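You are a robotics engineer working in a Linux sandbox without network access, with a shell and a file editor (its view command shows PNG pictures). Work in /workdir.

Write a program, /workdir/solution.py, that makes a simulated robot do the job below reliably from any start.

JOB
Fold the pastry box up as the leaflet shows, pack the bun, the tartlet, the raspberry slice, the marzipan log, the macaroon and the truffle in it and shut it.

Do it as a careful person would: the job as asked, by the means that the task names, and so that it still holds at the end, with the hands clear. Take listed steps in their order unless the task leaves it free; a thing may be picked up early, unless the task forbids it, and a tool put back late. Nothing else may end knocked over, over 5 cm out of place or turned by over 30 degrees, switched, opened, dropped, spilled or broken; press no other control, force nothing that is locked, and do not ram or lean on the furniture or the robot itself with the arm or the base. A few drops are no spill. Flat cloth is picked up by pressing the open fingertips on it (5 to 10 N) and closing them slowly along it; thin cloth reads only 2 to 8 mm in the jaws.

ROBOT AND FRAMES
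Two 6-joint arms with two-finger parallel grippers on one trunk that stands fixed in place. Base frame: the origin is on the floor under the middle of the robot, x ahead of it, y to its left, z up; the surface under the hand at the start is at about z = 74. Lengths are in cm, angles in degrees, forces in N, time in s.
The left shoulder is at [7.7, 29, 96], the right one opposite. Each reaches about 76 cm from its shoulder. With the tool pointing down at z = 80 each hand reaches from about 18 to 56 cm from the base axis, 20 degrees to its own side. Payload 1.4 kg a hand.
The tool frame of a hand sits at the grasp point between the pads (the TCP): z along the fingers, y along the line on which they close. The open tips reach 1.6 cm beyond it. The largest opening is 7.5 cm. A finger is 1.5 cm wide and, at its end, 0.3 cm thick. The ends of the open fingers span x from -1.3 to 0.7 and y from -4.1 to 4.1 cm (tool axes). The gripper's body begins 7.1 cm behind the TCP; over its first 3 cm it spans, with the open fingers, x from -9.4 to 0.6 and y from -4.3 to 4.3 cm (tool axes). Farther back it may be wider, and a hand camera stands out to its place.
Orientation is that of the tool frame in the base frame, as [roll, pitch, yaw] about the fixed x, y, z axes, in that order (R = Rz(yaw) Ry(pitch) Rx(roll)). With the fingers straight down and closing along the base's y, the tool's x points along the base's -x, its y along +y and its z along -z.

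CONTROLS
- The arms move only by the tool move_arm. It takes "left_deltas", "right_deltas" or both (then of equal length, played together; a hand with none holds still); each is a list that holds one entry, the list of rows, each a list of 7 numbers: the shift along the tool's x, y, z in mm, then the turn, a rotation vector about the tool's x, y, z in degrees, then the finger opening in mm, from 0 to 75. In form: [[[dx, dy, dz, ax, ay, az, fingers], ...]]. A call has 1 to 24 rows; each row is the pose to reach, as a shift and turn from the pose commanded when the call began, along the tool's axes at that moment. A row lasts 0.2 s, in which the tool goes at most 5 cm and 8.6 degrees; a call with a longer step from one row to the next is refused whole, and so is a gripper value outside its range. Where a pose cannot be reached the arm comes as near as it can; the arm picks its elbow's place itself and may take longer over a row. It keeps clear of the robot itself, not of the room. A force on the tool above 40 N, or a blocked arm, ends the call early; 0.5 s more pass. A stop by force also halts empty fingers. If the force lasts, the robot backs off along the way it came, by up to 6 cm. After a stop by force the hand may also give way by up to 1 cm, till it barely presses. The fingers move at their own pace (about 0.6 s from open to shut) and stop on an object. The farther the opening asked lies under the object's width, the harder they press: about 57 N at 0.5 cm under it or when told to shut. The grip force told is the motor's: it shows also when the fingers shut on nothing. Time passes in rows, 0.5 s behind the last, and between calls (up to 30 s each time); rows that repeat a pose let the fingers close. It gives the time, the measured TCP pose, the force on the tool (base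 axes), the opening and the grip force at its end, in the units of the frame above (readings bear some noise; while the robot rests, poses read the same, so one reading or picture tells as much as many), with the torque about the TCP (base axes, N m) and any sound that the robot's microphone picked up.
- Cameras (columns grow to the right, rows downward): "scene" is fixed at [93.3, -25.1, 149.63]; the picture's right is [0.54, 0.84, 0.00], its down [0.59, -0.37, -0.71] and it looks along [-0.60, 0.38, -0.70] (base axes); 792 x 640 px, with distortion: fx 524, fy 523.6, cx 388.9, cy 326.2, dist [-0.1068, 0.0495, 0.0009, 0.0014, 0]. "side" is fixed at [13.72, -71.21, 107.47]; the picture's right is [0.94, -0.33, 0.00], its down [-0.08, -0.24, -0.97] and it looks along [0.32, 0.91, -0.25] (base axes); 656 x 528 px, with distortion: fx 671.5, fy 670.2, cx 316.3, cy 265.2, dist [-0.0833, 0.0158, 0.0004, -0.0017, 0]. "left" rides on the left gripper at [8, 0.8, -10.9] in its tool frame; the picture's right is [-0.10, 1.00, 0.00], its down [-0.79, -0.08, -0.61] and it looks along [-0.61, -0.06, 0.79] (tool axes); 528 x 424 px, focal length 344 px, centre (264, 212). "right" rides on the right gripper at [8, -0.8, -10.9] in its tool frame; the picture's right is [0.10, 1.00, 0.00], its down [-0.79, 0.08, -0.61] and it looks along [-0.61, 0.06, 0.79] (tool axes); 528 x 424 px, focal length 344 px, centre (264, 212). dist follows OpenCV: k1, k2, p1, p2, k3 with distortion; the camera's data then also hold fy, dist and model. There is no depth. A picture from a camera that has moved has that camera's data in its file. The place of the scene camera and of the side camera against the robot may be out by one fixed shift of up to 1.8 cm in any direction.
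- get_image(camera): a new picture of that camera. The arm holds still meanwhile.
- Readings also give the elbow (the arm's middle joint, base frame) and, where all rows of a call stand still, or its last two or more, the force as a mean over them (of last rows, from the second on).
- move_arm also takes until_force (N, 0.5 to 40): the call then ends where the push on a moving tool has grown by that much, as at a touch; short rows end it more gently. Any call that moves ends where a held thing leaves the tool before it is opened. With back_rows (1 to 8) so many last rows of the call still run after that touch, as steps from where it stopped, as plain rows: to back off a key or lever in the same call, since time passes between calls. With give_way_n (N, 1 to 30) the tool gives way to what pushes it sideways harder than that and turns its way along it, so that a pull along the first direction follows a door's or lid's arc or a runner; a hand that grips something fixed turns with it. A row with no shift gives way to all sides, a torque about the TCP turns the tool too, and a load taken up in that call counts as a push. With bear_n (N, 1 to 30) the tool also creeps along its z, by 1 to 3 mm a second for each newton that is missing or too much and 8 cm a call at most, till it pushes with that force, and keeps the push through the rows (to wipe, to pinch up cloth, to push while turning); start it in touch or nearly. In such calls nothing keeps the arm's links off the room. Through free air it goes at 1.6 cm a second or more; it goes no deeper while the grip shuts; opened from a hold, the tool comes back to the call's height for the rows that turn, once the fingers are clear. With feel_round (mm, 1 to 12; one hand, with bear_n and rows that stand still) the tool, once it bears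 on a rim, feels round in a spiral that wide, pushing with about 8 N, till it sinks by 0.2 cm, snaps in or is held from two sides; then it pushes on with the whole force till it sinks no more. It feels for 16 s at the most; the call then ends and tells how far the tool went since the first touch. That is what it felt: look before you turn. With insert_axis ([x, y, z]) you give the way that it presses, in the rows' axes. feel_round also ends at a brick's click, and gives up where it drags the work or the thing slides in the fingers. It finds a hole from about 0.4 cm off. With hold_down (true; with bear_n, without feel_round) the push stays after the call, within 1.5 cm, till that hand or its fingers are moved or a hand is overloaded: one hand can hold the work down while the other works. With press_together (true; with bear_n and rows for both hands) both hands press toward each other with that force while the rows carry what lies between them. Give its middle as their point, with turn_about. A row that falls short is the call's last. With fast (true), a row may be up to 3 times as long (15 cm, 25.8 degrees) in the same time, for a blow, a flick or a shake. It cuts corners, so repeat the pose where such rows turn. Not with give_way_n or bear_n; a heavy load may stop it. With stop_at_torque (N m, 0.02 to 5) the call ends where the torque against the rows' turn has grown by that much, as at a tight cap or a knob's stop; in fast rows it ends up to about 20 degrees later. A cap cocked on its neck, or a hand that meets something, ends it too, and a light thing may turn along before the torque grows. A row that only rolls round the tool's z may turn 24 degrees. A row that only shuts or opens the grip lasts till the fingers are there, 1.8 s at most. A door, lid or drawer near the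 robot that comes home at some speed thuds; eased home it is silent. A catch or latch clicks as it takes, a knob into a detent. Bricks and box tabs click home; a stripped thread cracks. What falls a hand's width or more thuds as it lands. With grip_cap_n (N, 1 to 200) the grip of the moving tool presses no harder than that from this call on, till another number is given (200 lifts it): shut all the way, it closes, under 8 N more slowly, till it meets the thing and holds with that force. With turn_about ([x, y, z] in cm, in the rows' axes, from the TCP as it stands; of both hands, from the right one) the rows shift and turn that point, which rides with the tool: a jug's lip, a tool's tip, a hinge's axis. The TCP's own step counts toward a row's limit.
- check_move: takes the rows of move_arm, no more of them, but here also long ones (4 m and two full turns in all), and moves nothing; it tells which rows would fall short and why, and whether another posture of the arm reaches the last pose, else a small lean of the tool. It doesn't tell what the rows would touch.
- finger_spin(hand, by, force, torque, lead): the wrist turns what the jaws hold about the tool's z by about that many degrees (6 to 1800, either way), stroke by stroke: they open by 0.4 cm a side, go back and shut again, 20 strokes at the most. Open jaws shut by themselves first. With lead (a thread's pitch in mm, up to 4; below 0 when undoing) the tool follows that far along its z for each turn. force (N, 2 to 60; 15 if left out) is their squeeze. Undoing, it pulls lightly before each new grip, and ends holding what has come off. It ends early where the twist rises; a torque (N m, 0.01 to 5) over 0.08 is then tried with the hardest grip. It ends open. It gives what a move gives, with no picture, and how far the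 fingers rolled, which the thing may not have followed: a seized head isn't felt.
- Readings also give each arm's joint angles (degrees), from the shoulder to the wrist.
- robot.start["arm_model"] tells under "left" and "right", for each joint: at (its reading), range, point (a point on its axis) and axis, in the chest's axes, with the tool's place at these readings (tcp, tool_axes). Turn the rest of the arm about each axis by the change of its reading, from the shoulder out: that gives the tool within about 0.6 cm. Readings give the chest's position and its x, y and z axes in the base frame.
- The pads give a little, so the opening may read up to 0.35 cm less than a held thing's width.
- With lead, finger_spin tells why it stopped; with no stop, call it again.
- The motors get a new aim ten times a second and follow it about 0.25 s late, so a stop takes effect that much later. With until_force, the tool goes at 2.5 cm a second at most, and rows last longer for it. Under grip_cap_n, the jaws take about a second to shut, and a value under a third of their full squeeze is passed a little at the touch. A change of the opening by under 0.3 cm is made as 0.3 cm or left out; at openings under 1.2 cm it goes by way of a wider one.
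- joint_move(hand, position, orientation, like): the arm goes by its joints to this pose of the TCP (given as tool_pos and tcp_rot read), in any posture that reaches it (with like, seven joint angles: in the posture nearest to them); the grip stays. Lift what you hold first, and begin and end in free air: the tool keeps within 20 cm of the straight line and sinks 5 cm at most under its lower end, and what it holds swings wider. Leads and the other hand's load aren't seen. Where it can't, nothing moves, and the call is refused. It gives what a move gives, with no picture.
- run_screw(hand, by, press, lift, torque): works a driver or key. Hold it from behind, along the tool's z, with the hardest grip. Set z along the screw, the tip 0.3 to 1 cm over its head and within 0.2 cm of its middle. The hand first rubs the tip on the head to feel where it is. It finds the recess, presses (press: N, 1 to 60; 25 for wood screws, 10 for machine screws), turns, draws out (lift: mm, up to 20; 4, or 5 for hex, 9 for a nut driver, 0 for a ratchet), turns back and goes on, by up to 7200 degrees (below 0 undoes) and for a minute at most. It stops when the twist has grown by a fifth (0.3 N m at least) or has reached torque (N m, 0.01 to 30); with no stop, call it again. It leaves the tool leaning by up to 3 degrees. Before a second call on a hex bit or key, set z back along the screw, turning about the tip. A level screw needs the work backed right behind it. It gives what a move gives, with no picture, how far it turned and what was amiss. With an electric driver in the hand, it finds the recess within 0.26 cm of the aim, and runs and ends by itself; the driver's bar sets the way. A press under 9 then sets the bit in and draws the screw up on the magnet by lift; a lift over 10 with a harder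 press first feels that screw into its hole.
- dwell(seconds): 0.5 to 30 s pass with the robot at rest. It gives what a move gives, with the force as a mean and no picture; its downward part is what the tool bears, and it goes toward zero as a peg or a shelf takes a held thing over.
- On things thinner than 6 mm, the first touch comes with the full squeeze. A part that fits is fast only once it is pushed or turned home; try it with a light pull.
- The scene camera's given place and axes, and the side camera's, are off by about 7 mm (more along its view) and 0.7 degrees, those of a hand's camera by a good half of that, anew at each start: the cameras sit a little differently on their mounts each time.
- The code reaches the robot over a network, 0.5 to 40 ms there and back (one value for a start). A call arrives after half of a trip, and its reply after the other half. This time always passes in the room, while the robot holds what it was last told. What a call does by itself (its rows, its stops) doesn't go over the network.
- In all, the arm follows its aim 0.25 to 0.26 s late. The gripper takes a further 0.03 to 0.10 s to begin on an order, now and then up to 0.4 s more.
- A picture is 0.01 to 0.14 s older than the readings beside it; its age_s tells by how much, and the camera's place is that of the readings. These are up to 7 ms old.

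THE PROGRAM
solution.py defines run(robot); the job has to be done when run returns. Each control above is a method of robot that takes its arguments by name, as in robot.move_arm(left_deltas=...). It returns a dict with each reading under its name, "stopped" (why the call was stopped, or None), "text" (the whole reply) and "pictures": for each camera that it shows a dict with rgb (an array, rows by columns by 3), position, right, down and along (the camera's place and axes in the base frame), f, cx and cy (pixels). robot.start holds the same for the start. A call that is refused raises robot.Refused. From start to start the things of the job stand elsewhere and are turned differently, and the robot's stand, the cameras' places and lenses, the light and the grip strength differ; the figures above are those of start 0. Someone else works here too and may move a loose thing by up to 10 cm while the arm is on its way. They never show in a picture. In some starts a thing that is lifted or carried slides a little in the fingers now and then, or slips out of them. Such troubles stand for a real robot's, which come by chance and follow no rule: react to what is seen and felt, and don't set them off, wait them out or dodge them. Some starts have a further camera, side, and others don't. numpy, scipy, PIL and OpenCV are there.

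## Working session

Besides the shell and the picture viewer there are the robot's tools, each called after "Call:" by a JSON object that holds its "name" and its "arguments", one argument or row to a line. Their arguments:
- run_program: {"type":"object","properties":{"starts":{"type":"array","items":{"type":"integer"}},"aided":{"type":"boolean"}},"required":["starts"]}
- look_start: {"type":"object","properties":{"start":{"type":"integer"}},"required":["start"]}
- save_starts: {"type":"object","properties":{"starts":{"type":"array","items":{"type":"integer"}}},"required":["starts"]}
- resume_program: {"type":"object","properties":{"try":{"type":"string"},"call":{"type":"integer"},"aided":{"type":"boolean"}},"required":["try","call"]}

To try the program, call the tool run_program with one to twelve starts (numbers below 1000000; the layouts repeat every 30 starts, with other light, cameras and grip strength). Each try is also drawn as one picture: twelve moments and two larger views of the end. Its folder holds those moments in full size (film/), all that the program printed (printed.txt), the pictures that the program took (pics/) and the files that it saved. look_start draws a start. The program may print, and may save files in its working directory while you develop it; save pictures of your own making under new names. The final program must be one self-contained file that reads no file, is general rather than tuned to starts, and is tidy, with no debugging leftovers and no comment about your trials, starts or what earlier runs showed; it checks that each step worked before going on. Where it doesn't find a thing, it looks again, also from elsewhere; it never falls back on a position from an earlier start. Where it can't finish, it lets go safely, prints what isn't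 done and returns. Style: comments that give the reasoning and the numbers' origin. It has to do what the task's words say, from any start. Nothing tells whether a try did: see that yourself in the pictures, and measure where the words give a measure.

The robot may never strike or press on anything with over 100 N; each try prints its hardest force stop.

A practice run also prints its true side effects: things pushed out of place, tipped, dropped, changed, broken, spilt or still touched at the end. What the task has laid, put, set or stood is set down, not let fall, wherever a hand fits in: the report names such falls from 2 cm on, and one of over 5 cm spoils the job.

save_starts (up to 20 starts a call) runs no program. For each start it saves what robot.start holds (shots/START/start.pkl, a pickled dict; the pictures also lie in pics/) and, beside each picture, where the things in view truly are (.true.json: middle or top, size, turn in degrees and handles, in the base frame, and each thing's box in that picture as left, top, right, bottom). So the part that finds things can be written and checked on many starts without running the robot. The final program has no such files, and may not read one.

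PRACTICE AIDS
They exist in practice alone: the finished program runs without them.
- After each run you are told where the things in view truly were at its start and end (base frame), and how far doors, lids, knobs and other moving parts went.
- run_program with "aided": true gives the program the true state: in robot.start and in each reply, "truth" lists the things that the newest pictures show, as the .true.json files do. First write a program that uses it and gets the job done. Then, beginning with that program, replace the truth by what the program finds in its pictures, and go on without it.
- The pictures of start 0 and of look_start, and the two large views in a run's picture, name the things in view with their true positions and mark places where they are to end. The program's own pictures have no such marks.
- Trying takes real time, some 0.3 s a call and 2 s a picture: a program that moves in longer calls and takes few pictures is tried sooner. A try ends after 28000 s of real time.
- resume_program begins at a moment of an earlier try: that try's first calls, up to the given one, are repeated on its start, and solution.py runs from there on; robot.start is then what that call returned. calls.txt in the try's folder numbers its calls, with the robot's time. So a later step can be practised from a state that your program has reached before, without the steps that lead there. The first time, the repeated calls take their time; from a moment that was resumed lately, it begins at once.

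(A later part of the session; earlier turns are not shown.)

```bash
cd /workdir; grep -v '^roll\|^close' runs/018_start16/out.txt | cut -c1-190
```

```text
== wall top sg -1 -30.556915849100164 28.676049848442887 call 1
level    A 3.46 -0.07 B -4.01 0.01 roll -0.6 o 7.47 g 0.1 F 1 19 ang [0.0, 0.0] 35.6 22.9 8.0
held     A 5.00 1.61 B -1.51 -0.17 roll 15.9 o 6.75 g 10.3 F 1 26 ang [13.9, 13.6] 35.6 22.8 8.0
back     A 5.61 0.77 B -1.89 0.87 roll -0.2 o 7.5 g 0.1 F 0 -2 ang [0.6, -0.5] 35.5 22.9 8.0
held     A 4.92 1.65 B -1.71 -0.18 roll 16.0 o 6.88 g 10.4 F 2 26 ang [14.1, 13.8] 35.5 22.8 8.0
back     A 5.78 1.15 B -1.69 1.21 roll 0.2 o 7.47 g 0.0 F -5 1 ang [0.6, -0.5] 35.4 22.9 8.0
held     A 5.04 1.60 B -1.48 -0.18 roll 15.9 o 6.75 g 12.2 F 1 25 ang [13.6, 13.5] 35.5 22.8 8.0
back     A 5.75 0.77 B -1.70 0.87 roll -0.2 o 7.45 g 0.1 F 2 -3 ang [0.6, -0.5] 35.4 22.8 8.0
held     A 4.98 1.60 B -1.62 -0.17 roll 15.6 o 6.83 g 10.4 F 1 26 ang [13.5, 13.3] 35.5 22.7 8.0
back     A 5.83 0.88 B -1.67 0.98 roll -0.1 o 7.5 g 0.1 F 3 -3 ang [0.6, -0.4] 35.4 22.7 8.0
grip      tip [ -0.02 -15.94   1.09] z [ 0.    0.27 -0.96] o 0.0 g 35.9 F [ 2.08 -1.    0.5 ] T [-0.01  0.03 -0.04] [0.5, -0.4] [35.3, 23.5, 74.2] 8.0 0
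top 150   tip [  0.02 -13.88  -0.24] z [ 0.   -0.84 -0.54] o 0.0 g 36.0 F [ 1.05 -1.86  5.3 ] T [-0.02  0.05  0.04] [-0.0, 0.1] [34.9, 25.7, 74.2] 8.0 0
free      tip [  0.17 -15.25   8.53] z [-0.01  0.02 -1.  ] o 4.0 g 0.0 F [-5.86  3.55  0.2 ] T [ 0.02 -0.09  0.02] [-0.0, 0.1] [34.8, 25.9, 74.2] 8.0 0
(-1, np.float64(-0.5995597076447347), np.float64(-0.02985135122794702))
== lid flap sg 1 35.44370037837422 -42.52463208175311 call 39
level    A 3.73 0.46 B -3.74 0.32 roll 1.1 o 7.47 g 0.1 F 1 20 ang [-0.2] 34.8 25.9 8.0
held     A 4.14 2.12 B -2.37 0.21 roll 15.2 o 6.78 g 10.3 F 3 26 ang [29.4] 34.8 26.0 8.0
back     A 5.12 1.42 B -2.35 1.26 roll 0.1 o 7.47 g 0.0 F -1 -1 ang [11.3] 34.8 25.9 8.0
held     A 1.72 3.14 B -0.75 0.63 roll 44.4 o 3.52 g 10.8 F 5 23 ang [60.0] 34.9 25.0 8.0
back     A 5.59 1.49 B -1.85 1.29 roll 0.4 o 7.45 g 0.0 F -2 -1 ang [31.8] 35.0 24.6 8.0
grip      tip [ 0.32 30.3   2.93] z [ 0.01 -0.27 -0.96] o 0.2 g 53.0 F [-3.73 -2.45  6.1 ] T [-0.18 -0.06 -0.12] [69.2] [35.5, 23.4, 74.2] 9.0 0
top 141   tip [ 0.32 26.12  2.44] z [ 0.02  0.79 -0.62] o 0.2 g 53.0 F [-1.68 -1.88 11.  ] T [0.11 0.19 0.13] [140.4] [35.4, 23.4, 74.2] 8.0 0
free      tip [-0.34 27.91  9.06] z [ 0.    0.02 -1.  ] o 4.0 g 0.2 F [ 4.12  2.75 -0.8 ] T [-0.05  0.07 -0.07] [83.2] [35.1, 23.6, 74.2] 8.0 0
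== left lid wing sg 1 7.144400439814113 5.0262651453605685 call 64
level    A 3.60 0.16 B -3.86 0.10 roll 0.4 o 7.47 g 0.1 F -3 16 ang [-0.2] 35.1 23.6 8.0
NOTE ["left hand out of reach, approached as far as the arm can: row 2 (row 2: the arm would meet the robot's body; short by 0.4 cm and 1.0 degrees)"]
NOTE ["left hand out of reach, approached as far as the arm can: row 1 (row 1: the arm would meet the robot's body; short by 0.4 cm and 0.0 degrees)"]
NOTE ["left hand out of reach, approached as far as the arm can: row 1 (row 1: the arm would meet the robot's body; short by 2.6 cm and 5.0 degrees)"]
back     A 5.40 1.28 B -2.07 1.12 roll 0.8 o 7.47 g 0.1 F -4 -2 ang [0.5] 35.1 23.5 8.0
NOTE ["left hand out of reach, approached as far as the arm can: row 3 (row 3: the arm would meet the robot's body; short by 0.6 cm and 1.0 degrees)"]
NOTE ["left hand out of reach, approached as far as the arm can: row 1 (row 1: the arm would meet the robot's body; short by 2.1 cm and 5.0 degrees)"]
NOTE ["left hand out of reach, approached as far as the arm can: row 5 (row 5: the arm would meet the robot's body; short by 1.3 cm and 6.0 degrees)"]
STOPPED stopped in row 5 (left hand): the arm was blocked (hand on something outside); the commanded pose is now the measured one
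back     A 6.42 2.40 B -0.74 0.29 roll 16.0 o 7.47 g 0.1 F 1 2 ang [2.8] 35.5 23.5 8.0
NOTE ["left hand out of reach, approached as far as the arm can: row 3 (row 3: the arm would meet the robot's body; short by 0.5 cm and 1.0 degrees)"]
NOTE ["left hand out of reach, approached as far as the arm can: row 1 (row 1: the arm would meet the robot's body; short by 2.3 cm and 5.0 degrees)"]
held     A 3.69 1.71 B -1.93 0.01 roll 16.4 o 5.88 g 13.1 F 2 27 ang [30.4] 35.7 23.5 8.0
STOPPED stopped in row 5 (left hand): the arm was blocked (hand on something outside); the commanded pose is now the measured one
back     A 5.68 1.34 B -1.72 0.27 roll 7.8 o 7.47 g 0.1 F 3 2 ang [12.7] 35.7 23.4 8.0
NOTE ["left hand out of reach, approached as far as the arm can: row 4 (row 4: the arm would meet the robot's body; short by 0.8 cm and 2.0 degrees)"]
NOTE ["left hand out of reach, approached as far as the arm can: row 1 (row 1: the arm would meet the robot's body; short by 2.2 cm and 5.0 degrees)"]
held     A 2.06 2.46 B -0.14 0.10 roll 46.7 o 3.23 g 14.4 F 2 24 ang [68.5] 36.0 23.4 7.0
STOPPED stopped in row 7 (left hand): the arm was blocked (hand on something outside); the commanded pose is now the measured one
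back     A 7.29 2.57 B 0.13 0.32 roll 17.1 o 7.5 g 0.1 F 2 2 ang [34.3] 36.0 23.3 7.0
NOTE ["left hand out of reach, approached as far as the arm can: row 2 (row 2: the arm would meet the robot's body; short by 0.2 cm and 4.0 degrees)"]
NOTE ["left hand out of reach, approached as far as the arm can: row 1 (row 1: the arm would meet the robot's body; short by 0.3 cm and 8.0 degrees)"]
grip      tip [-9.27 20.4   2.79] z [-0.05 -0.02 -1.  ] o 0.2 g 53.0 F [ 1.92  0.03 18.3 ] T [ 0.05 -0.06 -0.18] [91.0] [36.1, 23.4, 74.2] 8.0 0
NOTE ["left hand out of reach, approached as far as the arm can: row 2 (row 2: the arm would meet the robot's body; short by 0.9 cm and 5.0 degrees)"]
top 141   tip [-9.94 20.2   2.62] z [ 0.11 -0.02 -0.99] o 0.2 g 53.6 F [-1.93  4.92 26.9 ] T [-0.56 -0.1  -0.21] [81.7] [36.1, 23.4, 74.2] 8.0 0
free      tip [-7.58 20.27  6.66] z [-0.1   0.03 -0.99] o 4.0 g 0.1 F [-2.42 -1.05 -0.2 ] T [-0.02 -0.07 -0.03] [73.6] [32.5, 21.9, 74.2] 6.0 0
== right lid wing sg -1 9.212001277305205 18.920116968849882 call 100
STOPPED stopped in row 10 (left hand): the force on the tool passed its limit at 40 N (the readings are from after the stop); the commanded pose is now the measured one
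level    A 0.98 0.15 B -6.50 0.72 roll -4.4 o 7.5 g 0.1 F 0 4 ang [-0.0] 32.4 21.8 6.0
back     A 8.03 -0.03 B 0.55 0.54 roll -0.0 o 7.5 g 0.0 F -5 1 ang [0.0] 32.9 22.2 4.0
back     A 6.98 0.11 B -0.46 0.70 roll -0.2 o 7.47 g 0.0 F -4 -2 ang [0.5] 33.6 22.3 4.0
back     A 6.96 0.03 B -0.48 0.70 roll -0.7 o 7.47 g 0.1 F -9 2 ang [0.7] 34.2 22.4 3.0
back     A 7.24 -0.05 B -0.22 0.54 roll -0.1 o 7.5 g 0.0 F -8 1 ang [0.7] 34.8 22.4 3.0
grip      tip [10.37 20.17  0.56] z [-0.33  0.02 -0.94] o 0.0 g 41.3 F [-0.86  0.85  0.7 ] T [-0.01 -0.05 -0.01] [0.7] [34.8, 22.4, 74.2] 3.0 0
top 141   tip [ 9.76 20.58  0.26] z [ 0.74  0.02 -0.67] o 0.0 g 41.0 F [2.41 0.03 8.9 ] T [ 0.   -0.08  0.  ] [-0.0] [34.5, 22.3, 74.2] 4.0 0
free      tip [ 9.28 20.04  8.05] z [-0.1   0.02 -0.99] o 4.0 g 0.0 F [-0.94 -0.75  0.  ] T [-0.   -0.02  0.04] [0.0] [34.7, 22.3, 74.2] 3.0 0
== left side sg -1 4.318179908969469 7.678877894547007 call 131
level    A 3.93 0.16 B -3.49 0.07 roll 0.7 o 7.42 g 0.2 F 5 34 ang [0.1] 34.7 22.3 3.0
NOTE ["left hand out of reach, approached as far as the arm can: row 4 (row 4: the arm would meet the robot's body; short by 0.9 cm and 2.0 degrees)"]
NOTE ["left hand out of reach, approached as far as the arm can: row 1 (row 1: the arm would meet the robot's body; short by 2.4 cm and 6.0 degrees)"]
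STOPPED stopped in row 8 (left hand): the force on the tool passed its limit at 44 N (the readings are from after the stop); the commanded pose is now the measured one
back     A 6.52 0.95 B -0.98 0.67 roll 1.4 o 7.5 g 0.0 F -0 -0 ang [0.1] 34.2 22.3 3.0
NOTE ["left hand out of reach, approached as far as the arm can: row 3 (row 3: the arm would meet the robot's body; short by 0.7 cm and 2.0 degrees)"]
NOTE ["left hand out of reach, approached as far as the arm can: row 1 (row 1: the arm would meet the robot's body; short by 1.8 cm and 4.0 degrees)"]
STOPPED stopped in row 4 (left hand): the arm was blocked (hand on something outside); the commanded pose is now the measured one
back     A 6.58 1.84 B -0.66 0.44 roll 10.3 o 7.38 g 0.1 F 2 6 ang [0.1] 33.9 22.2 3.0
NOTE ["left hand out of reach, approached as far as the arm can: row 2 (row 2: the arm would meet the robot's body; short by 0.9 cm and 0.0 degrees)"]
NOTE ["left hand out of reach, approached as far as the arm can: row 1 (row 1: the arm would meet the robot's body; short by 1.8 cm and 4.0 degrees)"]
STOPPED stopped in row 4 (left hand): the arm was blocked (hand on something outside); the commanded pose is now the measured one
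back     A 7.85 2.08 B 0.53 0.43 roll 12.0 o 7.5 g 0.1 F 3 3 ang [0.2] 33.3 22.1 2.0
NOTE ["left hand out of reach, approached as far as the arm can: row 1 (row 1: the arm would meet the robot's body; short by 0.5 cm and 5.0 degrees)"]
NOTE ["left hand out of reach, approached as far as the arm can: row 1 (row 1: the arm would meet the robot's body; short by 0.5 cm and 4.0 degrees)"]
NOTE ["left hand out of reach, approached as far as the arm can: row 1 (row 1: the arm would meet the robot's body; short by 1.6 cm and 3.0 degrees)"]
NOTE ["left hand out of reach, approached as far as the arm can: row 2 (row 2: the arm would meet the robot's body; short by 1.0 cm and 2.0 degrees)"]
NOTE ["left hand out of reach, approached as far as the arm can: row 1 (row 1: the arm would meet the robot's body; short by 0.5 cm and 1.0 degrees)"]
back     A 7.66 1.74 B 0.75 0.22 roll 11.7 o 7.08 g 0.1 F -2 26 ang [0.1] 33.1 22.0 2.0
STOPPED stopped in row 4 (left hand): the force on the tool passed its limit at 41 N (the readings are from after the stop) (hand on the robot's body); the commanded pose is now the measured
grip      tip [-13.38   0.23   1.03] z [ 0.23 -0.02 -0.97] o 0.0 g 40.8 F [ 2.55 -2.28 -0.4 ] T [0.12 0.16 0.09] [0.2] [35.2, 22.2, 74.1] 4.0 0
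top 141   tip [-11.83   0.66   0.05] z [-0.79  0.05 -0.61] o 0.0 g 40.5 F [-6.03  1.94  6.3 ] T [0.08 0.03 0.07] [-0.0] [37.9, 22.3, 74.1] 6.0 0
free      tip [-12.04   0.38   8.48] z [-0.03  0.   -1.  ] o 4.0 g 0.0 F [-3.71  1.23 -1.2 ] T [ 0.   -0.08  0.05] [-0.2] [37.5, 22.4, 74.2] 5.0 0
== right side sg -1 11.600916462583768 18.951927426646137 call 162
level    A 2.76 -0.19 B -4.69 -0.06 roll -1.0 o 7.45 g 0.1 F -2 22 ang [-0.1] 37.5 22.4 5.0
back     A 7.87 0.00 B 0.41 0.28 roll -1.1 o 7.47 g 0.1 F -4 0 ang [0.0] 37.8 22.3 5.0
held     A 4.15 0.72 B -1.02 -0.65 roll 15.9 o 5.35 g 10.7 F 3 26 ang [21.0] 38.4 22.3 5.0
back     A 6.21 0.03 B -1.29 0.28 roll -0.9 o 7.5 g 0.0 F -4 -0 ang [6.7] 38.0 22.2 5.0
STOPPED stopped in row 4 (left hand): the arm was blocked (hand on something outside); the commanded pose is now the measured one
back     A 5.59 -0.09 B -1.90 0.26 roll -1.7 o 7.5 g 0.0 F -6 1 ang [14.8] 36.5 22.0 5.0
STOPPED stopped in row 4 (left hand): the arm was blocked (hand on something outside); the commanded pose is now the measured one
STOPPED stopped in row 13 (left hand): the arm was blocked (hand on something outside); the commanded pose is now the measured one
STOPPED stopped in row 9 (left hand): the force on the tool passed its limit at 44 N (the readings are from after the stop); the commanded pose is now the measured one
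back     A 4.97 5.84 B -0.40 0.65 roll 45.0 o 7.47 g 0.1 F -2 8 ang [25.4] 36.1 21.8 5.0
grip      tip [10.24  0.68  2.33] z [-0.39  0.01 -0.92] o 0.23 g 52.4 F [-0.3   1.94 11.6 ] T [-0.01  0.32 -0.04] [64.9] [34.2, 20.8, 74.1] 6.0 0
top 141   tip [6.07 0.66 2.02] z [ 0.77 -0.   -0.64] o 0.23 g 52.7 F [ 0.98  0.82 13.1 ] T [ 0.07  0.25 -0.23] [139.3] [35.4, 20.3, 74.1] 5.0 0
free      tip [7.41 1.25 6.78] z [-0.11  0.04 -0.99] o 4.0 g 0.1 F [ 5.1  -0.25 -0.1 ] T [-0.03  0.07 -0.01] [82.8] [34.8, 20.0, 74.2] 5.0 0
== right back ear call 197
top 142 reach [35, 52]
grip      tip [ 7.95 12.79  0.41] z [-0.06  0.04 -1.  ] o 0.0 g 41.3 F [ 0.95 -0.59  2.9 ] T [0.01 0.03 0.04] [-1.5] [34.6, 20.0, 74.1] 5.0 0
ear 71    tip [ 5.25 11.66  0.36] z [-0.07  0.12 -0.99] o 0.0 g 41.0 F [-2.19  0.91  3.1 ] T [ 0.05 -0.06 -0.08] [-1.5, 69.2] [33.4, 19.4, 74.2] 8.0 0
ear 142   tip [4.86 8.2  0.1 ] z [-0.13  0.17 -0.98] o 0.0 g 40.9 F [-4.5   5.38  7.5 ] T [ 0.13  0.01 -0.1 ] [-1.5, 69.2] [33.3, 19.3, 74.1] 8.0 0
held      tip [4.8  7.94 0.1 ] z [-0.13  0.15 -0.98] o 0.0 g 40.4 F [-1.78  4.35  5.8 ] T [ 0.11 -0.   -0.02] [-1.5, 69.2] [33.3, 19.2, 74.1] 7.0 0
free      tip [5.49 8.92 7.48] z [-0.09  0.05 -0.99] o 2.0 g 0.0 F [ 1.33  0.12 -1.1 ] T [ 0.01 -0.01  0.03] [-1.4, 69.3] [33.1, 19.3, 74.1] 8.0 0
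== left back ear call 206
top 142 reach [15, 31]
NOTE ["left hand out of reach, approached as far as the arm can: row 3 (row 3: the arm would meet the robot's body; short by 2.7 cm and 0.0 degrees)"]
grip      tip [-9.39 10.12  0.96] z [-0.01  0.01 -1.  ] o 0.0 g 40.2 F [ 0.81 -0.01  0.1 ] T [0.03 0.04 0.  ] [0.8] [33.1, 19.3, 74.1] 8.0 0
ear 71    tip [-7.17 10.05  0.6 ] z [ 0.01  0.07 -1.  ] o 0.0 g 41.0 F [-0.64  1.2  -0.2 ] T [-0.05 -0.02  0.05] [0.8, 0.2] [33.1, 19.3, 74.1] 8.0 0
ear 142   tip [-8.11  7.44  0.82] z [-0.01  0.06 -1.  ] o 0.0 g 41.2 F [ 1.35 -1.2  -0.8 ] T [ 0.03 -0.    0.04] [0.8, 0.2] [33.1, 19.3, 74.1] 8.0 0
held      tip [-8.15  7.45  0.82] z [-0.01  0.06 -1.  ] o 0.0 g 40.3 F [1.97 0.33 0.3 ] T [-0.01  0.02  0.02] [0.8, 0.2] [33.1, 19.3, 74.1] 8.0 0
free      tip [-7.07  8.27  8.66] z [-0.01  0.01 -1.  ] o 2.0 g 0.1 F [ 3.76 -0.53 -0.8 ] T [ 0.03 -0.02 -0.02] [0.8, 0.2] [33.1, 19.3, 74.1] 8.0 0
== left front ear call 214
top 142 reach [56, 26]
grip      tip [-9.17 -9.97  1.05] z [-0.01 -0.   -1.  ] o 0.0 g 40.9 F [ 0.93 -0.54  0.9 ] T [0.06 0.03 0.02] [0.3] [33.1, 19.3, 74.1] 8.0 0
ear 71    tip [ -6.64 -10.02   0.56] z [ 0.01 -0.06 -1.  ] o 0.0 g 40.6 F [-0.23 -0.17 -1.7 ] T [-0.05 -0.01 -0.09] [0.3, 0.2] [33.1, 19.3, 74.1] 8.0 0
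ear 142   tip [-7.59 -6.86  0.92] z [ 0.   -0.03 -1.  ] o 0.0 g 40.3 F [ 3.9  -3.17 -2.3 ] T [-0.06  0.05 -0.07] [0.3, 0.2] [33.1, 19.3, 74.1] 8.0 0
held      tip [-7.57 -6.82  0.9 ] z [-0.   -0.03 -1.  ] o 0.0 g 40.9 F [ 0.69 -0.8  -0.9 ] T [-0.01  0.02 -0.05] [0.3, 0.2] [33.1, 19.3, 74.1] 8.0 0
free      tip [-6.99 -7.77  8.34] z [-0.01  0.01 -1.  ] o 2.0 g 0.0 F [ 0.27  0.47 -2.2 ] T [-0.08  0.   -0.01] [0.3, 0.2] [33.1, 19.3, 74.1] 8.0 0
== right front ear call 222
top 142 reach [-5, 47]
NOTE ['left hand out of reach, approached as far as the arm can: row 12 (row 12: joint 6 at its end (1 is at the shoulder); short by 1.0 cm and 6.0 degrees)']
NOTE ['left hand out of reach, approached as far as the arm can: row 1 (row 1: joint 6 at its end (1 is at the shoulder); short by 1.6 cm and 2.0 degrees)']
NOTE ['left hand out of reach, approached as far as the arm can: row 1 (row 1: joint 6 at its end (1 is at the shoulder); short by 1.1 cm and 1.0 degrees)']
grip      tip [  8.51 -12.01   6.64] z [-0.01 -0.   -1.  ] o 0.0 g 40.4 F [ 0.75 -0.41  0.5 ] T [ 0.02  0.02 -0.01] [-0.9] [33.1, 19.3, 74.1] 8.0 0
NOTE ['left hand out of reach, approached as far as the arm can: row 1 (row 1: joint 6 at its end (1 is at the shoulder); short by 2.0 cm and 2.0 degrees)']
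ear 71    tip [  8.85 -12.15   6.02] z [-0.   -0.01 -1.  ] o 0.0 g 40.6 F [-0.98  0.95  1.1 ] T [ 0.05 -0.01 -0.07] [-0.9, 69.3] [33.1, 19.3, 74.1] 8.0 0
ear 142   tip [ 5.87 -5.21  0.34] z [-0.02 -0.05 -1.  ] o 0.0 g 40.2 F [-3.55  1.31  0.5 ] T [ 0.01 -0.02  0.09] [-0.9, 69.3] [33.1, 19.3, 74.1] 8.0 0
held      tip [ 5.91 -5.23  0.35] z [-0.02 -0.05 -1.  ] o 0.0 g 41.1 F [-1.83  1.37  0.  ] T [-0.02 -0.02  0.07] [-0.9, 69.3] [33.1, 19.3, 74.1] 8.0 0
free      tip [ 4.31 -8.3   8.33] z [-0.02 -0.   -1.  ] o 2.0 g 0.1 F [-4.32  3.74 -1.1 ] T [-0.11 -0.04 -0.07] [-0.9, 69.3] [33.1, 19.3, 74.1] 8.0 0
```

```bash
cd /workdir; ls; ls dev runs; cat dev/lib0.py
```

```text
dev
out.txt
pics
runs
shots
solution.py
start0
dev:
e1.py
e2.py
e3.py
e4.py
e5.py
e6.py
e7.py
e8.py
e9.py
fitk.py
kin0.py
lib0.py
lib1.py
mont.py
rect0.py
rect1.py
rect2.py
top.py

runs:
003_start0
004_start18
005_start18
006_start18
007_start18
008_start18
009_start22
010_start22
011_start22
012_start18
013_start10
014_start10
015_start10
016_start10
017_start10
018_start16
import numpy as np, pickle, time
from scipy.spatial.transform import Rotation as Rot
np.set_printoptions(precision=2, suppress=True, linewidth=160)
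DOWN=np.diag([-1.,1,-1])
def rz(a): return Rot.from_euler('z',a,degrees=True).as_matrix()
def ry(a): return Rot.from_euler('y',a,degrees=True).as_matrix()
def rx(a): return Rot.from_euler('x',a,degrees=True).as_matrix()
def rv(v): return Rot.from_rotvec(v,degrees=True).as_matrix()
def vr(R): return Rot.from_matrix(R).as_rotvec(degrees=True)
def rpy(a): return Rot.from_euler('xyz',a,degrees=True).as_matrix()
class Bot:
    def __init__(s,robot):
        s.r=robot; s.last=robot.start; s.log=[]; s.n=0
        s.cmd={h:s.meas(h) for h in('left','right')}
        s.op={h:min(75,robot.start[h+'_opening']*10) for h in('left','right')}
    def meas(s,h): return np.array(s.last[h+'_tool_pos']),rpy(s.last[h+'_tcp_rot'])
    def took(s,rep,tag=''):
        s.n+=1
        if 'left_tool_pos' in rep: s.last=rep
        s.log.append((tag,{k:v for k,v in rep.items()},{h:s.cmd[h] for h in s.cmd}))
        return rep
    def pic(s,cam,tag=''):
        rep=s.took(s.r.get_image(camera=cam),'pic '+cam+' '+tag); return rep
    def save(s): pickle.dump(s.log,open('log.pkl','wb'))
    def path(s,h,way,v=3.,w=8.):
        p0,R0=s.cmd[h]; o0=s.op[h]; out=[]
        for q in way:
            p,R,o=(list(q)+[None,None])[:3]
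            p=p0 if p is None else np.array(p,float); R=R0 if R is None else R; o=o0 if o is None else o
            d=vr(R0.T@R); n=max(1,int(np.ceil(max(np.linalg.norm(p-p0)/v,np.linalg.norm(d)/w)-1e-6)))
            for i in range(1,n+1): out.append((p0+(p-p0)*i/n,R0@rv(d*i/n),o))
            p0,R0,o0=p,R,o
        return out
    def go(s,left=None,right=None,v=3.,w=8.,tag='',show=True,**kw):
        P={h:s.path(h,x,v,w) for h,x in(('left',left),('right',right)) if x is not None}
        n=max(len(x) for x in P.values())
        for h in P: P[h]+= [P[h][-1]]*(n-len(P[h]))
        for i in range(0,n,24):
            a={}
            for h in P:
                p0,R0=s.cmd[h]
                a[h+'_deltas']=[[[*map(float,10*R0.T@(p-p0)),*map(float,vr(R0.T@R)),float(o)] for p,R,o in P[h][i:i+24]]]
            rep=s.r.move_arm(**a,**kw)
            for h in P:
                p,R,o=P[h][i:i+24][-1]; s.cmd[h]=(p,R); s.op[h]=o
            s.took(rep,tag)
            odd=[l for l in rep['text'].split('\n') if not l.startswith(('t:','left_','right_','chest','left joints allow','right joints allow','stopped','stops so far'))]
            if odd: print('NOTE',odd)
            if any('reach' in l for l in odd):
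                for h in P: s.cmd[h]=s.meas(h)
            if rep['stopped']:
                print('STOPPED',rep['stopped'])
                for h in P: s.cmd[h]=s.meas(h)
                break
        if show:
            for h in P:
                p,R=s.meas(h)
                print(f"[{s.n}] {tag} t={rep['t']} {h} pos",p,'meas-cmd',p-s.cmd[h][0],vr(R@s.cmd[h][1].T),'F',rep[h+'_force'],'op',rep[h+'_opening'])
        return rep
def truth(rep): return {t['name']:t for t in rep['truth']} if isinstance(rep['truth'],list) else {t['name']:t for t in rep['truth']['things']}
SG={'left':1,'right':-1}
def ik(h,p,R):
    W=np.array(p,float)-R@[4.4,0,16.63]-[6,30*SG[h],95.99]
    a1=np.degrees(np.arctan2(W[1],W[0]))
    ph,a5,a6=Rot.from_matrix(rz(-a1)@R@DOWN).as_euler('YXZ',degrees=True)
    V=rz(-a1)@W-[2,0,0]-ry(ph)@[0,0,-7.4]
    d=np.hypot(V[0],V[2]); L1,L2=26.4,np.hypot(24.5,6)
    c=(d*d-L1*L1-L2*L2)/(2*L1*L2); e=np.degrees(np.arccos(np.clip(c,-1,1)))
    a2=np.degrees(np.arctan2(V[0],V[2])-np.arctan2(L2*np.sin(np.radians(e)),L1+L2*np.cos(np.radians(e))))
    a3=e-(90-np.degrees(np.arctan2(6,24.5)))
    return np.array([a1,a2,a3,ph-a2-a3,a5,a6]),d
def reach(h,p,R):
    a,d=ik(h,p,R)
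    return min((51.3-d)*4,-2-a[3],a[3]+178,88-abs(a[4]),118-abs(a[5]),85-a[2])
def ang(rep):
    return {k[11:]:v['now'] for k,v in truth(rep).items() if 'now' in v}
def boxpose(rep):
    t=truth(rep)['pastry box']; return t['centre'],t['yaw'],t['tilt']
def settle(b,h,p,R=None,n=2,tag='settle'):
    for i in range(n):
        m,Rm=b.meas(h); e=np.array(p)-m
        if np.linalg.norm(e)<.1: break
        b.go(**{h:[(b.cmd[h][0]+e,b.cmd[h][1])]},show=False)
    print(tag,h,'err',b.meas(h)[0]-p,'meas-cmd',b.meas(h)[0]-b.cmd[h][0])

def run(robot):
    b=Bot(robot)
    try: main(robot,b)
    finally: b.save()
KP=np.array([80,80,80,10,10,10.])
def fk(h,a,full=False):
    p=np.array([6,30*SG[h],95.99]); ax=[];pt=[]
    R=rz(a[0]); ax.append([0,0,1]); pt.append(p)
    p=p+R@[2,0,0]
    for i,l in ((1,[0,0,26.4]),(2,[24.5,0,6]),(3,[0,0,-7.4])):
        ax.append(R[:,1]); pt.append(p); R=R@ry(a[i]); p=p+R@l
    ax.append(R[:,0]); pt.append(p); R=R@rx(a[4]); ax.append(R[:,2]); pt.append(p); R=R@rz(a[5])@DOWN
    t=p+R@[4.4,0,16.63]
    return (t,R,np.array(ax,float),np.array(pt)) if full else (t,R)
def torques(h,a,F,tip=(0,0,1.6)):
    t,R,ax,pt=fk(h,a,True); return np.cross(ax,t+R@tip-pt)@np.array(F,float)/100
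def pushing(h,p,R,F,tip=(0,0,1.6)):
    a,_=ik(h,p,R); return fk(h,a+np.degrees(torques(h,a,F,tip)/KP))
_out=open('out.txt','w')
def print(*a):
    _out.write(' '.join(str(x) for x in a)+'\n'); _out.flush()
```

```bash
cd /workdir; cat dev/lib1.py; cat dev/e9.py
```

```text
def unit(v): v=np.array(v,float); return v/np.linalg.norm(v)
UP=np.array([0,0,1.])
def frame(b):
    c,yaw,_=boxpose(b.last); return np.array([c[0],c[1],74.]),rz(yaw)
def tool(y,z=(0,0,-1)):
    z=unit(z); y=unit(y-np.dot(y,z)*z); return np.column_stack([np.cross(y,z),y,z])
def crease(b,p,u):
    def f():
        c,Rb=frame(b); return c+Rb@[*p,0],Rb@[*u,0]
    return f
def wrench(h,p,R,F,at,M=(0,0,0)):
    a,_=ik(h,p,R); t,_,ax,pt=fk(h,a,True)
    tq=np.cross(ax,np.array(at)-pt)@np.array(F,float)/100+ax@np.array(M,float)
    return fk(h,a+np.degrees(tq/KP))
def stat(b,h,t,names):
    r=b.last; p,R=b.meas(h); c,Rb=frame(b); A=ang(r)
    print(f"{t:9s} tip",Rb.T@(p+R@[0,0,1.6]-c),'z',Rb.T@R[:,2],'o',r[h+'_opening'],'g',r[h+'_grasp_force'],'F',Rb.T@r[h+'_force'],'T',Rb.T@r[h+'_wrist_torque'],[A.get(n) for n in names],*boxpose(r)); return A.get(names[0])
def pinch(b,h,cf,L,name,sg,P=27,clear=.7,N=17,PA=4,top=45,lev=None,passes=4,goal=25,names=()):
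    c,u=cf(); R0=tool(sg*u); ax=np.cross(u,UP)   # positive turn about ax lifts the outer end
    bias=0; z0=.3
    def pose(bb,phi,o,F,dz=0,share=0):
        R=rv(ax*(phi+bias))@R0; tip=np.array([0,-sg*(o/2+.15),1.6]); p=c-u*(bb+.15)+UP*(z0+dz)-R@tip
        return (*pushing(h,p,R,F,tip*[1,1-2*share,1]),o*10) if F is not None else (p,R,o*10)
    def show(t,r):
        p,R=b.meas(h); o=r[h+'_opening']; A=p+R@[0,sg*o/2,1.6]-c; B=p+R@[0,-sg*o/2,1.6]-c
        print(f"{t:8s} A {A@u:.2f} {A[2]:.2f} B {B@u:.2f} {B[2]:.2f} roll {vr(R@R0.T)@ax-bias:.1f} o {o} g {r[h+'_grasp_force']} F {np.array(r[h+'_force'])@u:.0f} {r[h+'_force'][2]:.0f} ang {[ang(r).get(n) for n in (name,*names)]}",*boxpose(r)[0][:2],boxpose(r)[1]); return ang(r).get(name,-9)+(ang(r).get('inner wall',0) if name=='wall top' else 0)
    G=lambda way,**k: b.go(**{h:way},show=False,**k)
    F=[0,0,-P]
    th=0
    if lev is None:
      via(b,h,*pose(4,0,7.5,None,9),grip_cap_n=200); G([pose(4,0,7.5,None,2)])
      r=G([pose(4,0,7.5,None),pose(4,0,7.5,[0,0,-20],share=.5)],v=.7); show('level',r)
      p,R=b.meas(h); bias=vr(R@R0.T)@ax; z0=(p+R@[0,0,1.6])[2]-74
      G([pose(4,0,7.5,None,1.2)],v=1)
    else:
      bias,z0=lev; via(b,h,*pose(7.5-L-clear,0,7.5,None,9),grip_cap_n=200)
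    for ps in range(passes):
      c,u=cf(); bb=min(7.5-L*np.cos(np.radians(th))-clear,3); P0=21; sh=PA/(P0+PA)
      G([pose(bb,-2.3,7.5,None,1.2)],v=1)
      r=G([pose(bb,-2.3,7.5,None),pose(bb,-2.3,7.5,[0,0,-P0-PA],share=sh)],v=.7)
      p=pose(bb,-2.5,7.5-clear,[0,0,-P0-PA],share=sh)
      r=G([(p[0],p[1],0)]*8,grip_cap_n=N); show('close',r)
      for phi in ((9,17) if th<4 and lev is None else range(15,top+1,15)):
        pb,Rb=b.meas(h); o=b.last[h+'_opening']; bb=-(pb+Rb@[0,-sg*o/2,1.6]-c)@u
        p=pose(bb,phi,o,F)
        r=G([(p[0],p[1],0)]*2,w=2.5); a=show(f'roll {phi}',r)
        if r[h+'_grasp_force']<1.5 or r[h+'_opening']<2: break
      else: r=b.took(b.r.dwell(seconds=6)); show('held',r)
      r=G([pose(bb,phi,min(7.5,o+1.5),F),pose(bb,phi,min(7.5,o+1.5),F),pose(bb,0,7.5,None,1.2)],grip_cap_n=200); th=show('back',r)
      if th>goal: break
    return bias,z0,th
def overfold(b,h,cf,L,name,sg,th,tops,bias,z0,hold=0,low=False,names=()):
    c,u=cf(); R0=rv(np.cross(u,UP)*bias)@tool(sg*u); ax=np.cross(u,UP); c=c+UP*(z0-.15)
    G=lambda way,**k: b.go(**{h:way},show=False,**k)
    def pose(a,s,o,F=None,sh=0):
        R=rv(ax*(a-90))@R0; p=c+u*sh-R@[0,0,1.6+s]
        return (*wrench(h,p,R,[0,0,-F],c),o) if F else (p,R,o)
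    e=L*np.cos(np.radians(th)); a0=max(75,min(th,90))
    if not low: G([pose(a0,7,75,sh=e/3)])
    G([pose(a0,1.3,75,sh=e/3)])
    G([pose(a0,1.3,0,sh=e/3)]*4,grip_cap_n=200); stat(b,h,'grip',[name,*names])
    c,u=cf(); c=c+UP*(z0-.15); p,R=b.meas(h); s=max(.3,((p+R@[0,0,1.6]-c)[2])/-R[2,2]); s=min(s,2.5)
    for top in tops:
        G([pose(a,s,0,7) for a in np.linspace(a0,top,6)]); stat(b,h,f'top {top}',[name,*names])
        if hold: b.took(b.r.dwell(seconds=hold))
    back=min(max(.62*(top-6),50),100)
    G([pose(a,s,0,3) for a in np.linspace(top,back,4)]+[pose(back,s,40)]*3+[pose(back,s+5,40),pose(90,9,40)]); return stat(b,h,'free',[name,*names])
def ear(b,h,sx,sy,name,top=142,Mp=.6,flip=1,a0=0,hold=10):
    """sx,sy: corner signs; plates point to the ear's tip (flip=1) or to the hinge"""
    G=lambda way,**k: b.go(**{h:way},show=False,**k)
    c,Rb=frame(b); H=c+Rb@[9.15*sx,7.82*sy,0]; d=Rb@[0,sy,0]; sgn=sx*sy
    def pose(a,z,o,M=0,F=0):
        Q=rz(a*sgn); x=-flip*Q@d; R=np.column_stack([x,np.cross(-UP,x),-UP]); p=H+Q@d*(2.2 if flip>0 else 4.6)+UP*(z+1.6)
        return (*wrench(h,p,R,[0,0,-F],H,Rb@[M*sy,0,0]),o) if M else (p,R,o)
    while reach(h,*pose(top,1,0)[:2])<1 and top>60: top-=2
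    print('top',top,'reach',[round(reach(h,*pose(a,1,0)[:2])) for a in (a0,top)])
    via(b,h,*pose(a0,9,30)); G([pose(a0,1.2,30)]); G([pose(a0,1.2,0)]*3); stat(b,h,'grip',[name]); 
    l=a0
    for a in (top/2,top):
        G([pose(x,1.2,0,Mp,3) for x in np.linspace(l,a,12)]); stat(b,h,f'ear {a:.0f}',[name,name.split()[0]+' side']); l=a
    b.took(b.r.dwell(seconds=hold)); stat(b,h,'held',[name,name.split()[0]+' side'])
    bk=.62*(top-6)
    G([pose(x,1.2,0,Mp,3) for x in np.linspace(top,bk,8)]+[pose(bk,1.2,20)]*3+[pose(bk,9,20)]); return stat(b,h,'free',[name,name.split()[0]+' side'])

def via(b,h,p,R,o,**k):
    """joint-space line, so that the wrist unwinds the right way"""
    a0,_=ik(h,*b.cmd[h]); a1,_=ik(h,p,R); n=int(np.abs(a1-a0).max()/7)+1
    return b.go(**{h:[(*fk(h,a0+(a1-a0)*i/n),o) for i in range(1,n+1)]},show=False,**k)

def flap(b,h,p,u,L,name,top=141,names=()):
    cf=crease(b,p,u); c,uu=cf(); ax=np.cross(uu,UP)
    def score(sg): return min(reach(h,c+uu*e+UP*2,rv(ax*a)@tool(sg*uu)) for a,e in((0,2),(45,0),(-15,2),(52,-2)))
    sg=max((1,-1),key=score); print('==',name,'sg',sg,score(1),score(-1),'call',b.n)
    bias,z0,th=pinch(b,h,cf,L,name,sg,N=14,clear=.9,names=names)
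    overfold(b,h,cf,L,name,sg,th,[top],bias,z0,low=True,hold=8,names=names); return sg,bias,z0
def anyear(b,h,sx,sy):
    name=('left' if sx<0 else 'right')+(' front' if sy<0 else ' back')+' ear'; print('==',name,'call',b.n)
    ear(b,h,sx,sy,name,flip=-sx,hold=8)
def main(robot,b):
    h='left'
    b.go(right=[([25,-35,100],DOWN,75)],show=False)
    print(flap(b,h,(0,-12.96),(0,-1),5.3,'wall top',150,['inner wall'])); b.pic(h)
    flap(b,h,(0,28.3),(0,1),4.1,'lid flap'); b.pic(h)
    flap(b,h,(-8.65,20),(-1,0),3.95,'left lid wing'); b.pic(h)
    flap(b,h,(8.65,20),(1,0),3.95,'right lid wing'); b.pic(h)
    flap(b,h,(-9.15,0),(-1,0),4.8,'left side'); b.pic(h)
    flap(b,h,(9.15,0),(1,0),4.8,'right side'); b.pic(h)
    for sx,sy in((1,1),(-1,1),(-1,-1),(1,-1)): anyear(b,h,sx,sy); b.pic(h)
    b.pic('side'); b.pic('scene')
```

View /workdir/start0/pics/000_scene.png

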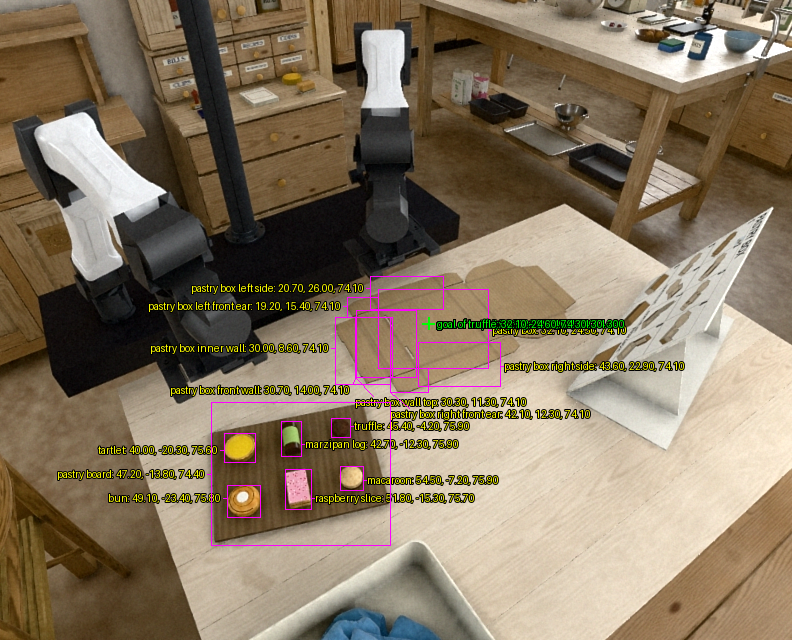

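```bash
cd /workdir; cat dev/top.py; cat dev/rect0.py; cat dev/mont.py; ls pics shots/0 shots/0/pics runs/018_start16 runs/018_start16/pics; ls /tmp/*.png
```

```text
import sys
exec(open('/workdir/dev/rect0.py').read().split("if __name__")[0].replace("_out=open('out.txt','w')","_out=sys.stdout"))
ims=[]
for s in map(int,sys.argv[1:]):
    st=pickle.load(open(f'/workdir/shots/{s}/start.pkl','rb'))
    S=3.2
    im=rect(st['pictures']['scene'],(0,0),-90,S=S,z=74,X=(-75,45),Y=(0,100)).copy()
    f=lambda x,y:(int((75-y)*S),int((100-x)*S))
    for yy in(30,-30):
        cv2.circle(im,f(6,yy),int(53*S),(0,0,255),1); cv2.circle(im,f(6,yy),int(68*S),(0,200,255),1)
    cv2.putText(im,str(s),(3,18),0,.7,(255,0,0),2); ims.append(im)
cv2.imwrite('/tmp/m.png',np.vstack([np.hstack(ims[i:i+5]) for i in range(0,len(ims),5)])[...,::-1])
exec(open('/workdir/dev/lib0.py').read())
import cv2,json,glob
def project(pc,P):
    M=np.array([pc['right'],pc['down'],pc['along']],float)
    Q=(P-np.array(pc['position']))@M.T
    x=Q[...,0]/Q[...,2];y=Q[...,1]/Q[...,2]
    if 'dist' in pc:
        k1,k2,p1,p2,k3=pc['dist'];r2=x*x+y*y;f=1+k1*r2+k2*r2*r2+k3*r2**3
        x,y=x*f+2*p1*x*y+p2*(r2+2*x*x),y*f+p1*(r2+2*y*y)+2*p2*x*y
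    return np.stack([pc['f']*x+pc['cx'],pc.get('fy',pc['f'])*y+pc['cy']],-1)
def rect(pc,c,yaw,S=12,z=74.3,X=(-18,18),Y=(-23,37)):
    xs=np.arange(X[0],X[1],1/S);ys=np.arange(Y[1],Y[0],-1/S)
    g=np.stack([*np.meshgrid(xs,ys),np.zeros((len(ys),len(xs)))],-1)@rz(yaw).T+[c[0],c[1],z]
    uv=project(pc,g).astype(np.float32)
    return cv2.remap(pc['rgb'],uv[...,0],uv[...,1],cv2.INTER_CUBIC)
if __name__=='__main__':
    ims=[]
    for s in (0,5,14,19):
        st=pickle.load(open(f'/workdir/shots/{s}/start.pkl','rb'))
        t=json.load(open(f'/workdir/shots/{s}/pics/000_scene.true.json'))['things'][0]
        ims.append(rect(st['pictures']['scene'],t['centre'],t['yaw']))
    cv2.imwrite('/tmp/a.png',np.hstack(ims)[...,::-1])
import sys
from PIL import Image, ImageDraw
def mont(files,out,cols=3,scale=1.0):
    ims=[Image.open(f).convert('RGB') for f in files]
    w=int(max(i.width for i in ims)*scale); h=int(max(i.height for i in ims)*scale)
    W=Image.new('RGB',(w*min(cols,len(ims)),h*((len(ims)+cols-1)//cols)))
    for k,(i,f) in enumerate(zip(ims,files)):
        s=min(w/i.width,h/i.height); i=i.resize((int(i.width*s),int(i.height*s)),Image.LANCZOS)
        d=ImageDraw.Draw(i); d.rectangle((0,0,110,12),fill=(0,0,0)); d.text((2,0),f.split('/')[-1][:-4],fill=(255,255,0))
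        W.paste(i,((k%cols)*w,(k//cols)*h))
    W.save(out)
if __name__=='__main__':
    mont(sys.argv[3:],'/tmp/m.png',int(sys.argv[1]),float(sys.argv[2]))
pics:

runs/018_start16:
calls.txt
film
film.png
log.pkl
out.txt
pics
printed.txt
solution.py

runs/018_start16/pics:
000_left.json
000_left.png
000_right.json
000_right.png
000_scene.json
000_scene.png
000_side.json
000_side.png
051_left.json
051_left.png
083_left.json
083_left.png
126_left.json
126_left.png
161_left.json
161_left.png
195_left.json
195_left.png
234_left.json
234_left.png
244_left.json
244_left.png
253_left.json
253_left.png
262_left.json
262_left.png
271_left.json
271_left.png
272_side.json
272_side.png
273_scene.json
273_scene.png

shots/0:
pics
start.pkl

shots/0/pics:
000_left.json
000_left.png
000_left.true.json
000_right.json
000_right.png
000_right.true.json
000_scene.json
000_scene.png
000_scene.true.json
000_side.json
000_side.png
000_side.true.json
/tmp/a.png
/tmp/b.png
/tmp/m.png
/tmp/m0.png
/tmp/m1.png
/tmp/m2.png
```

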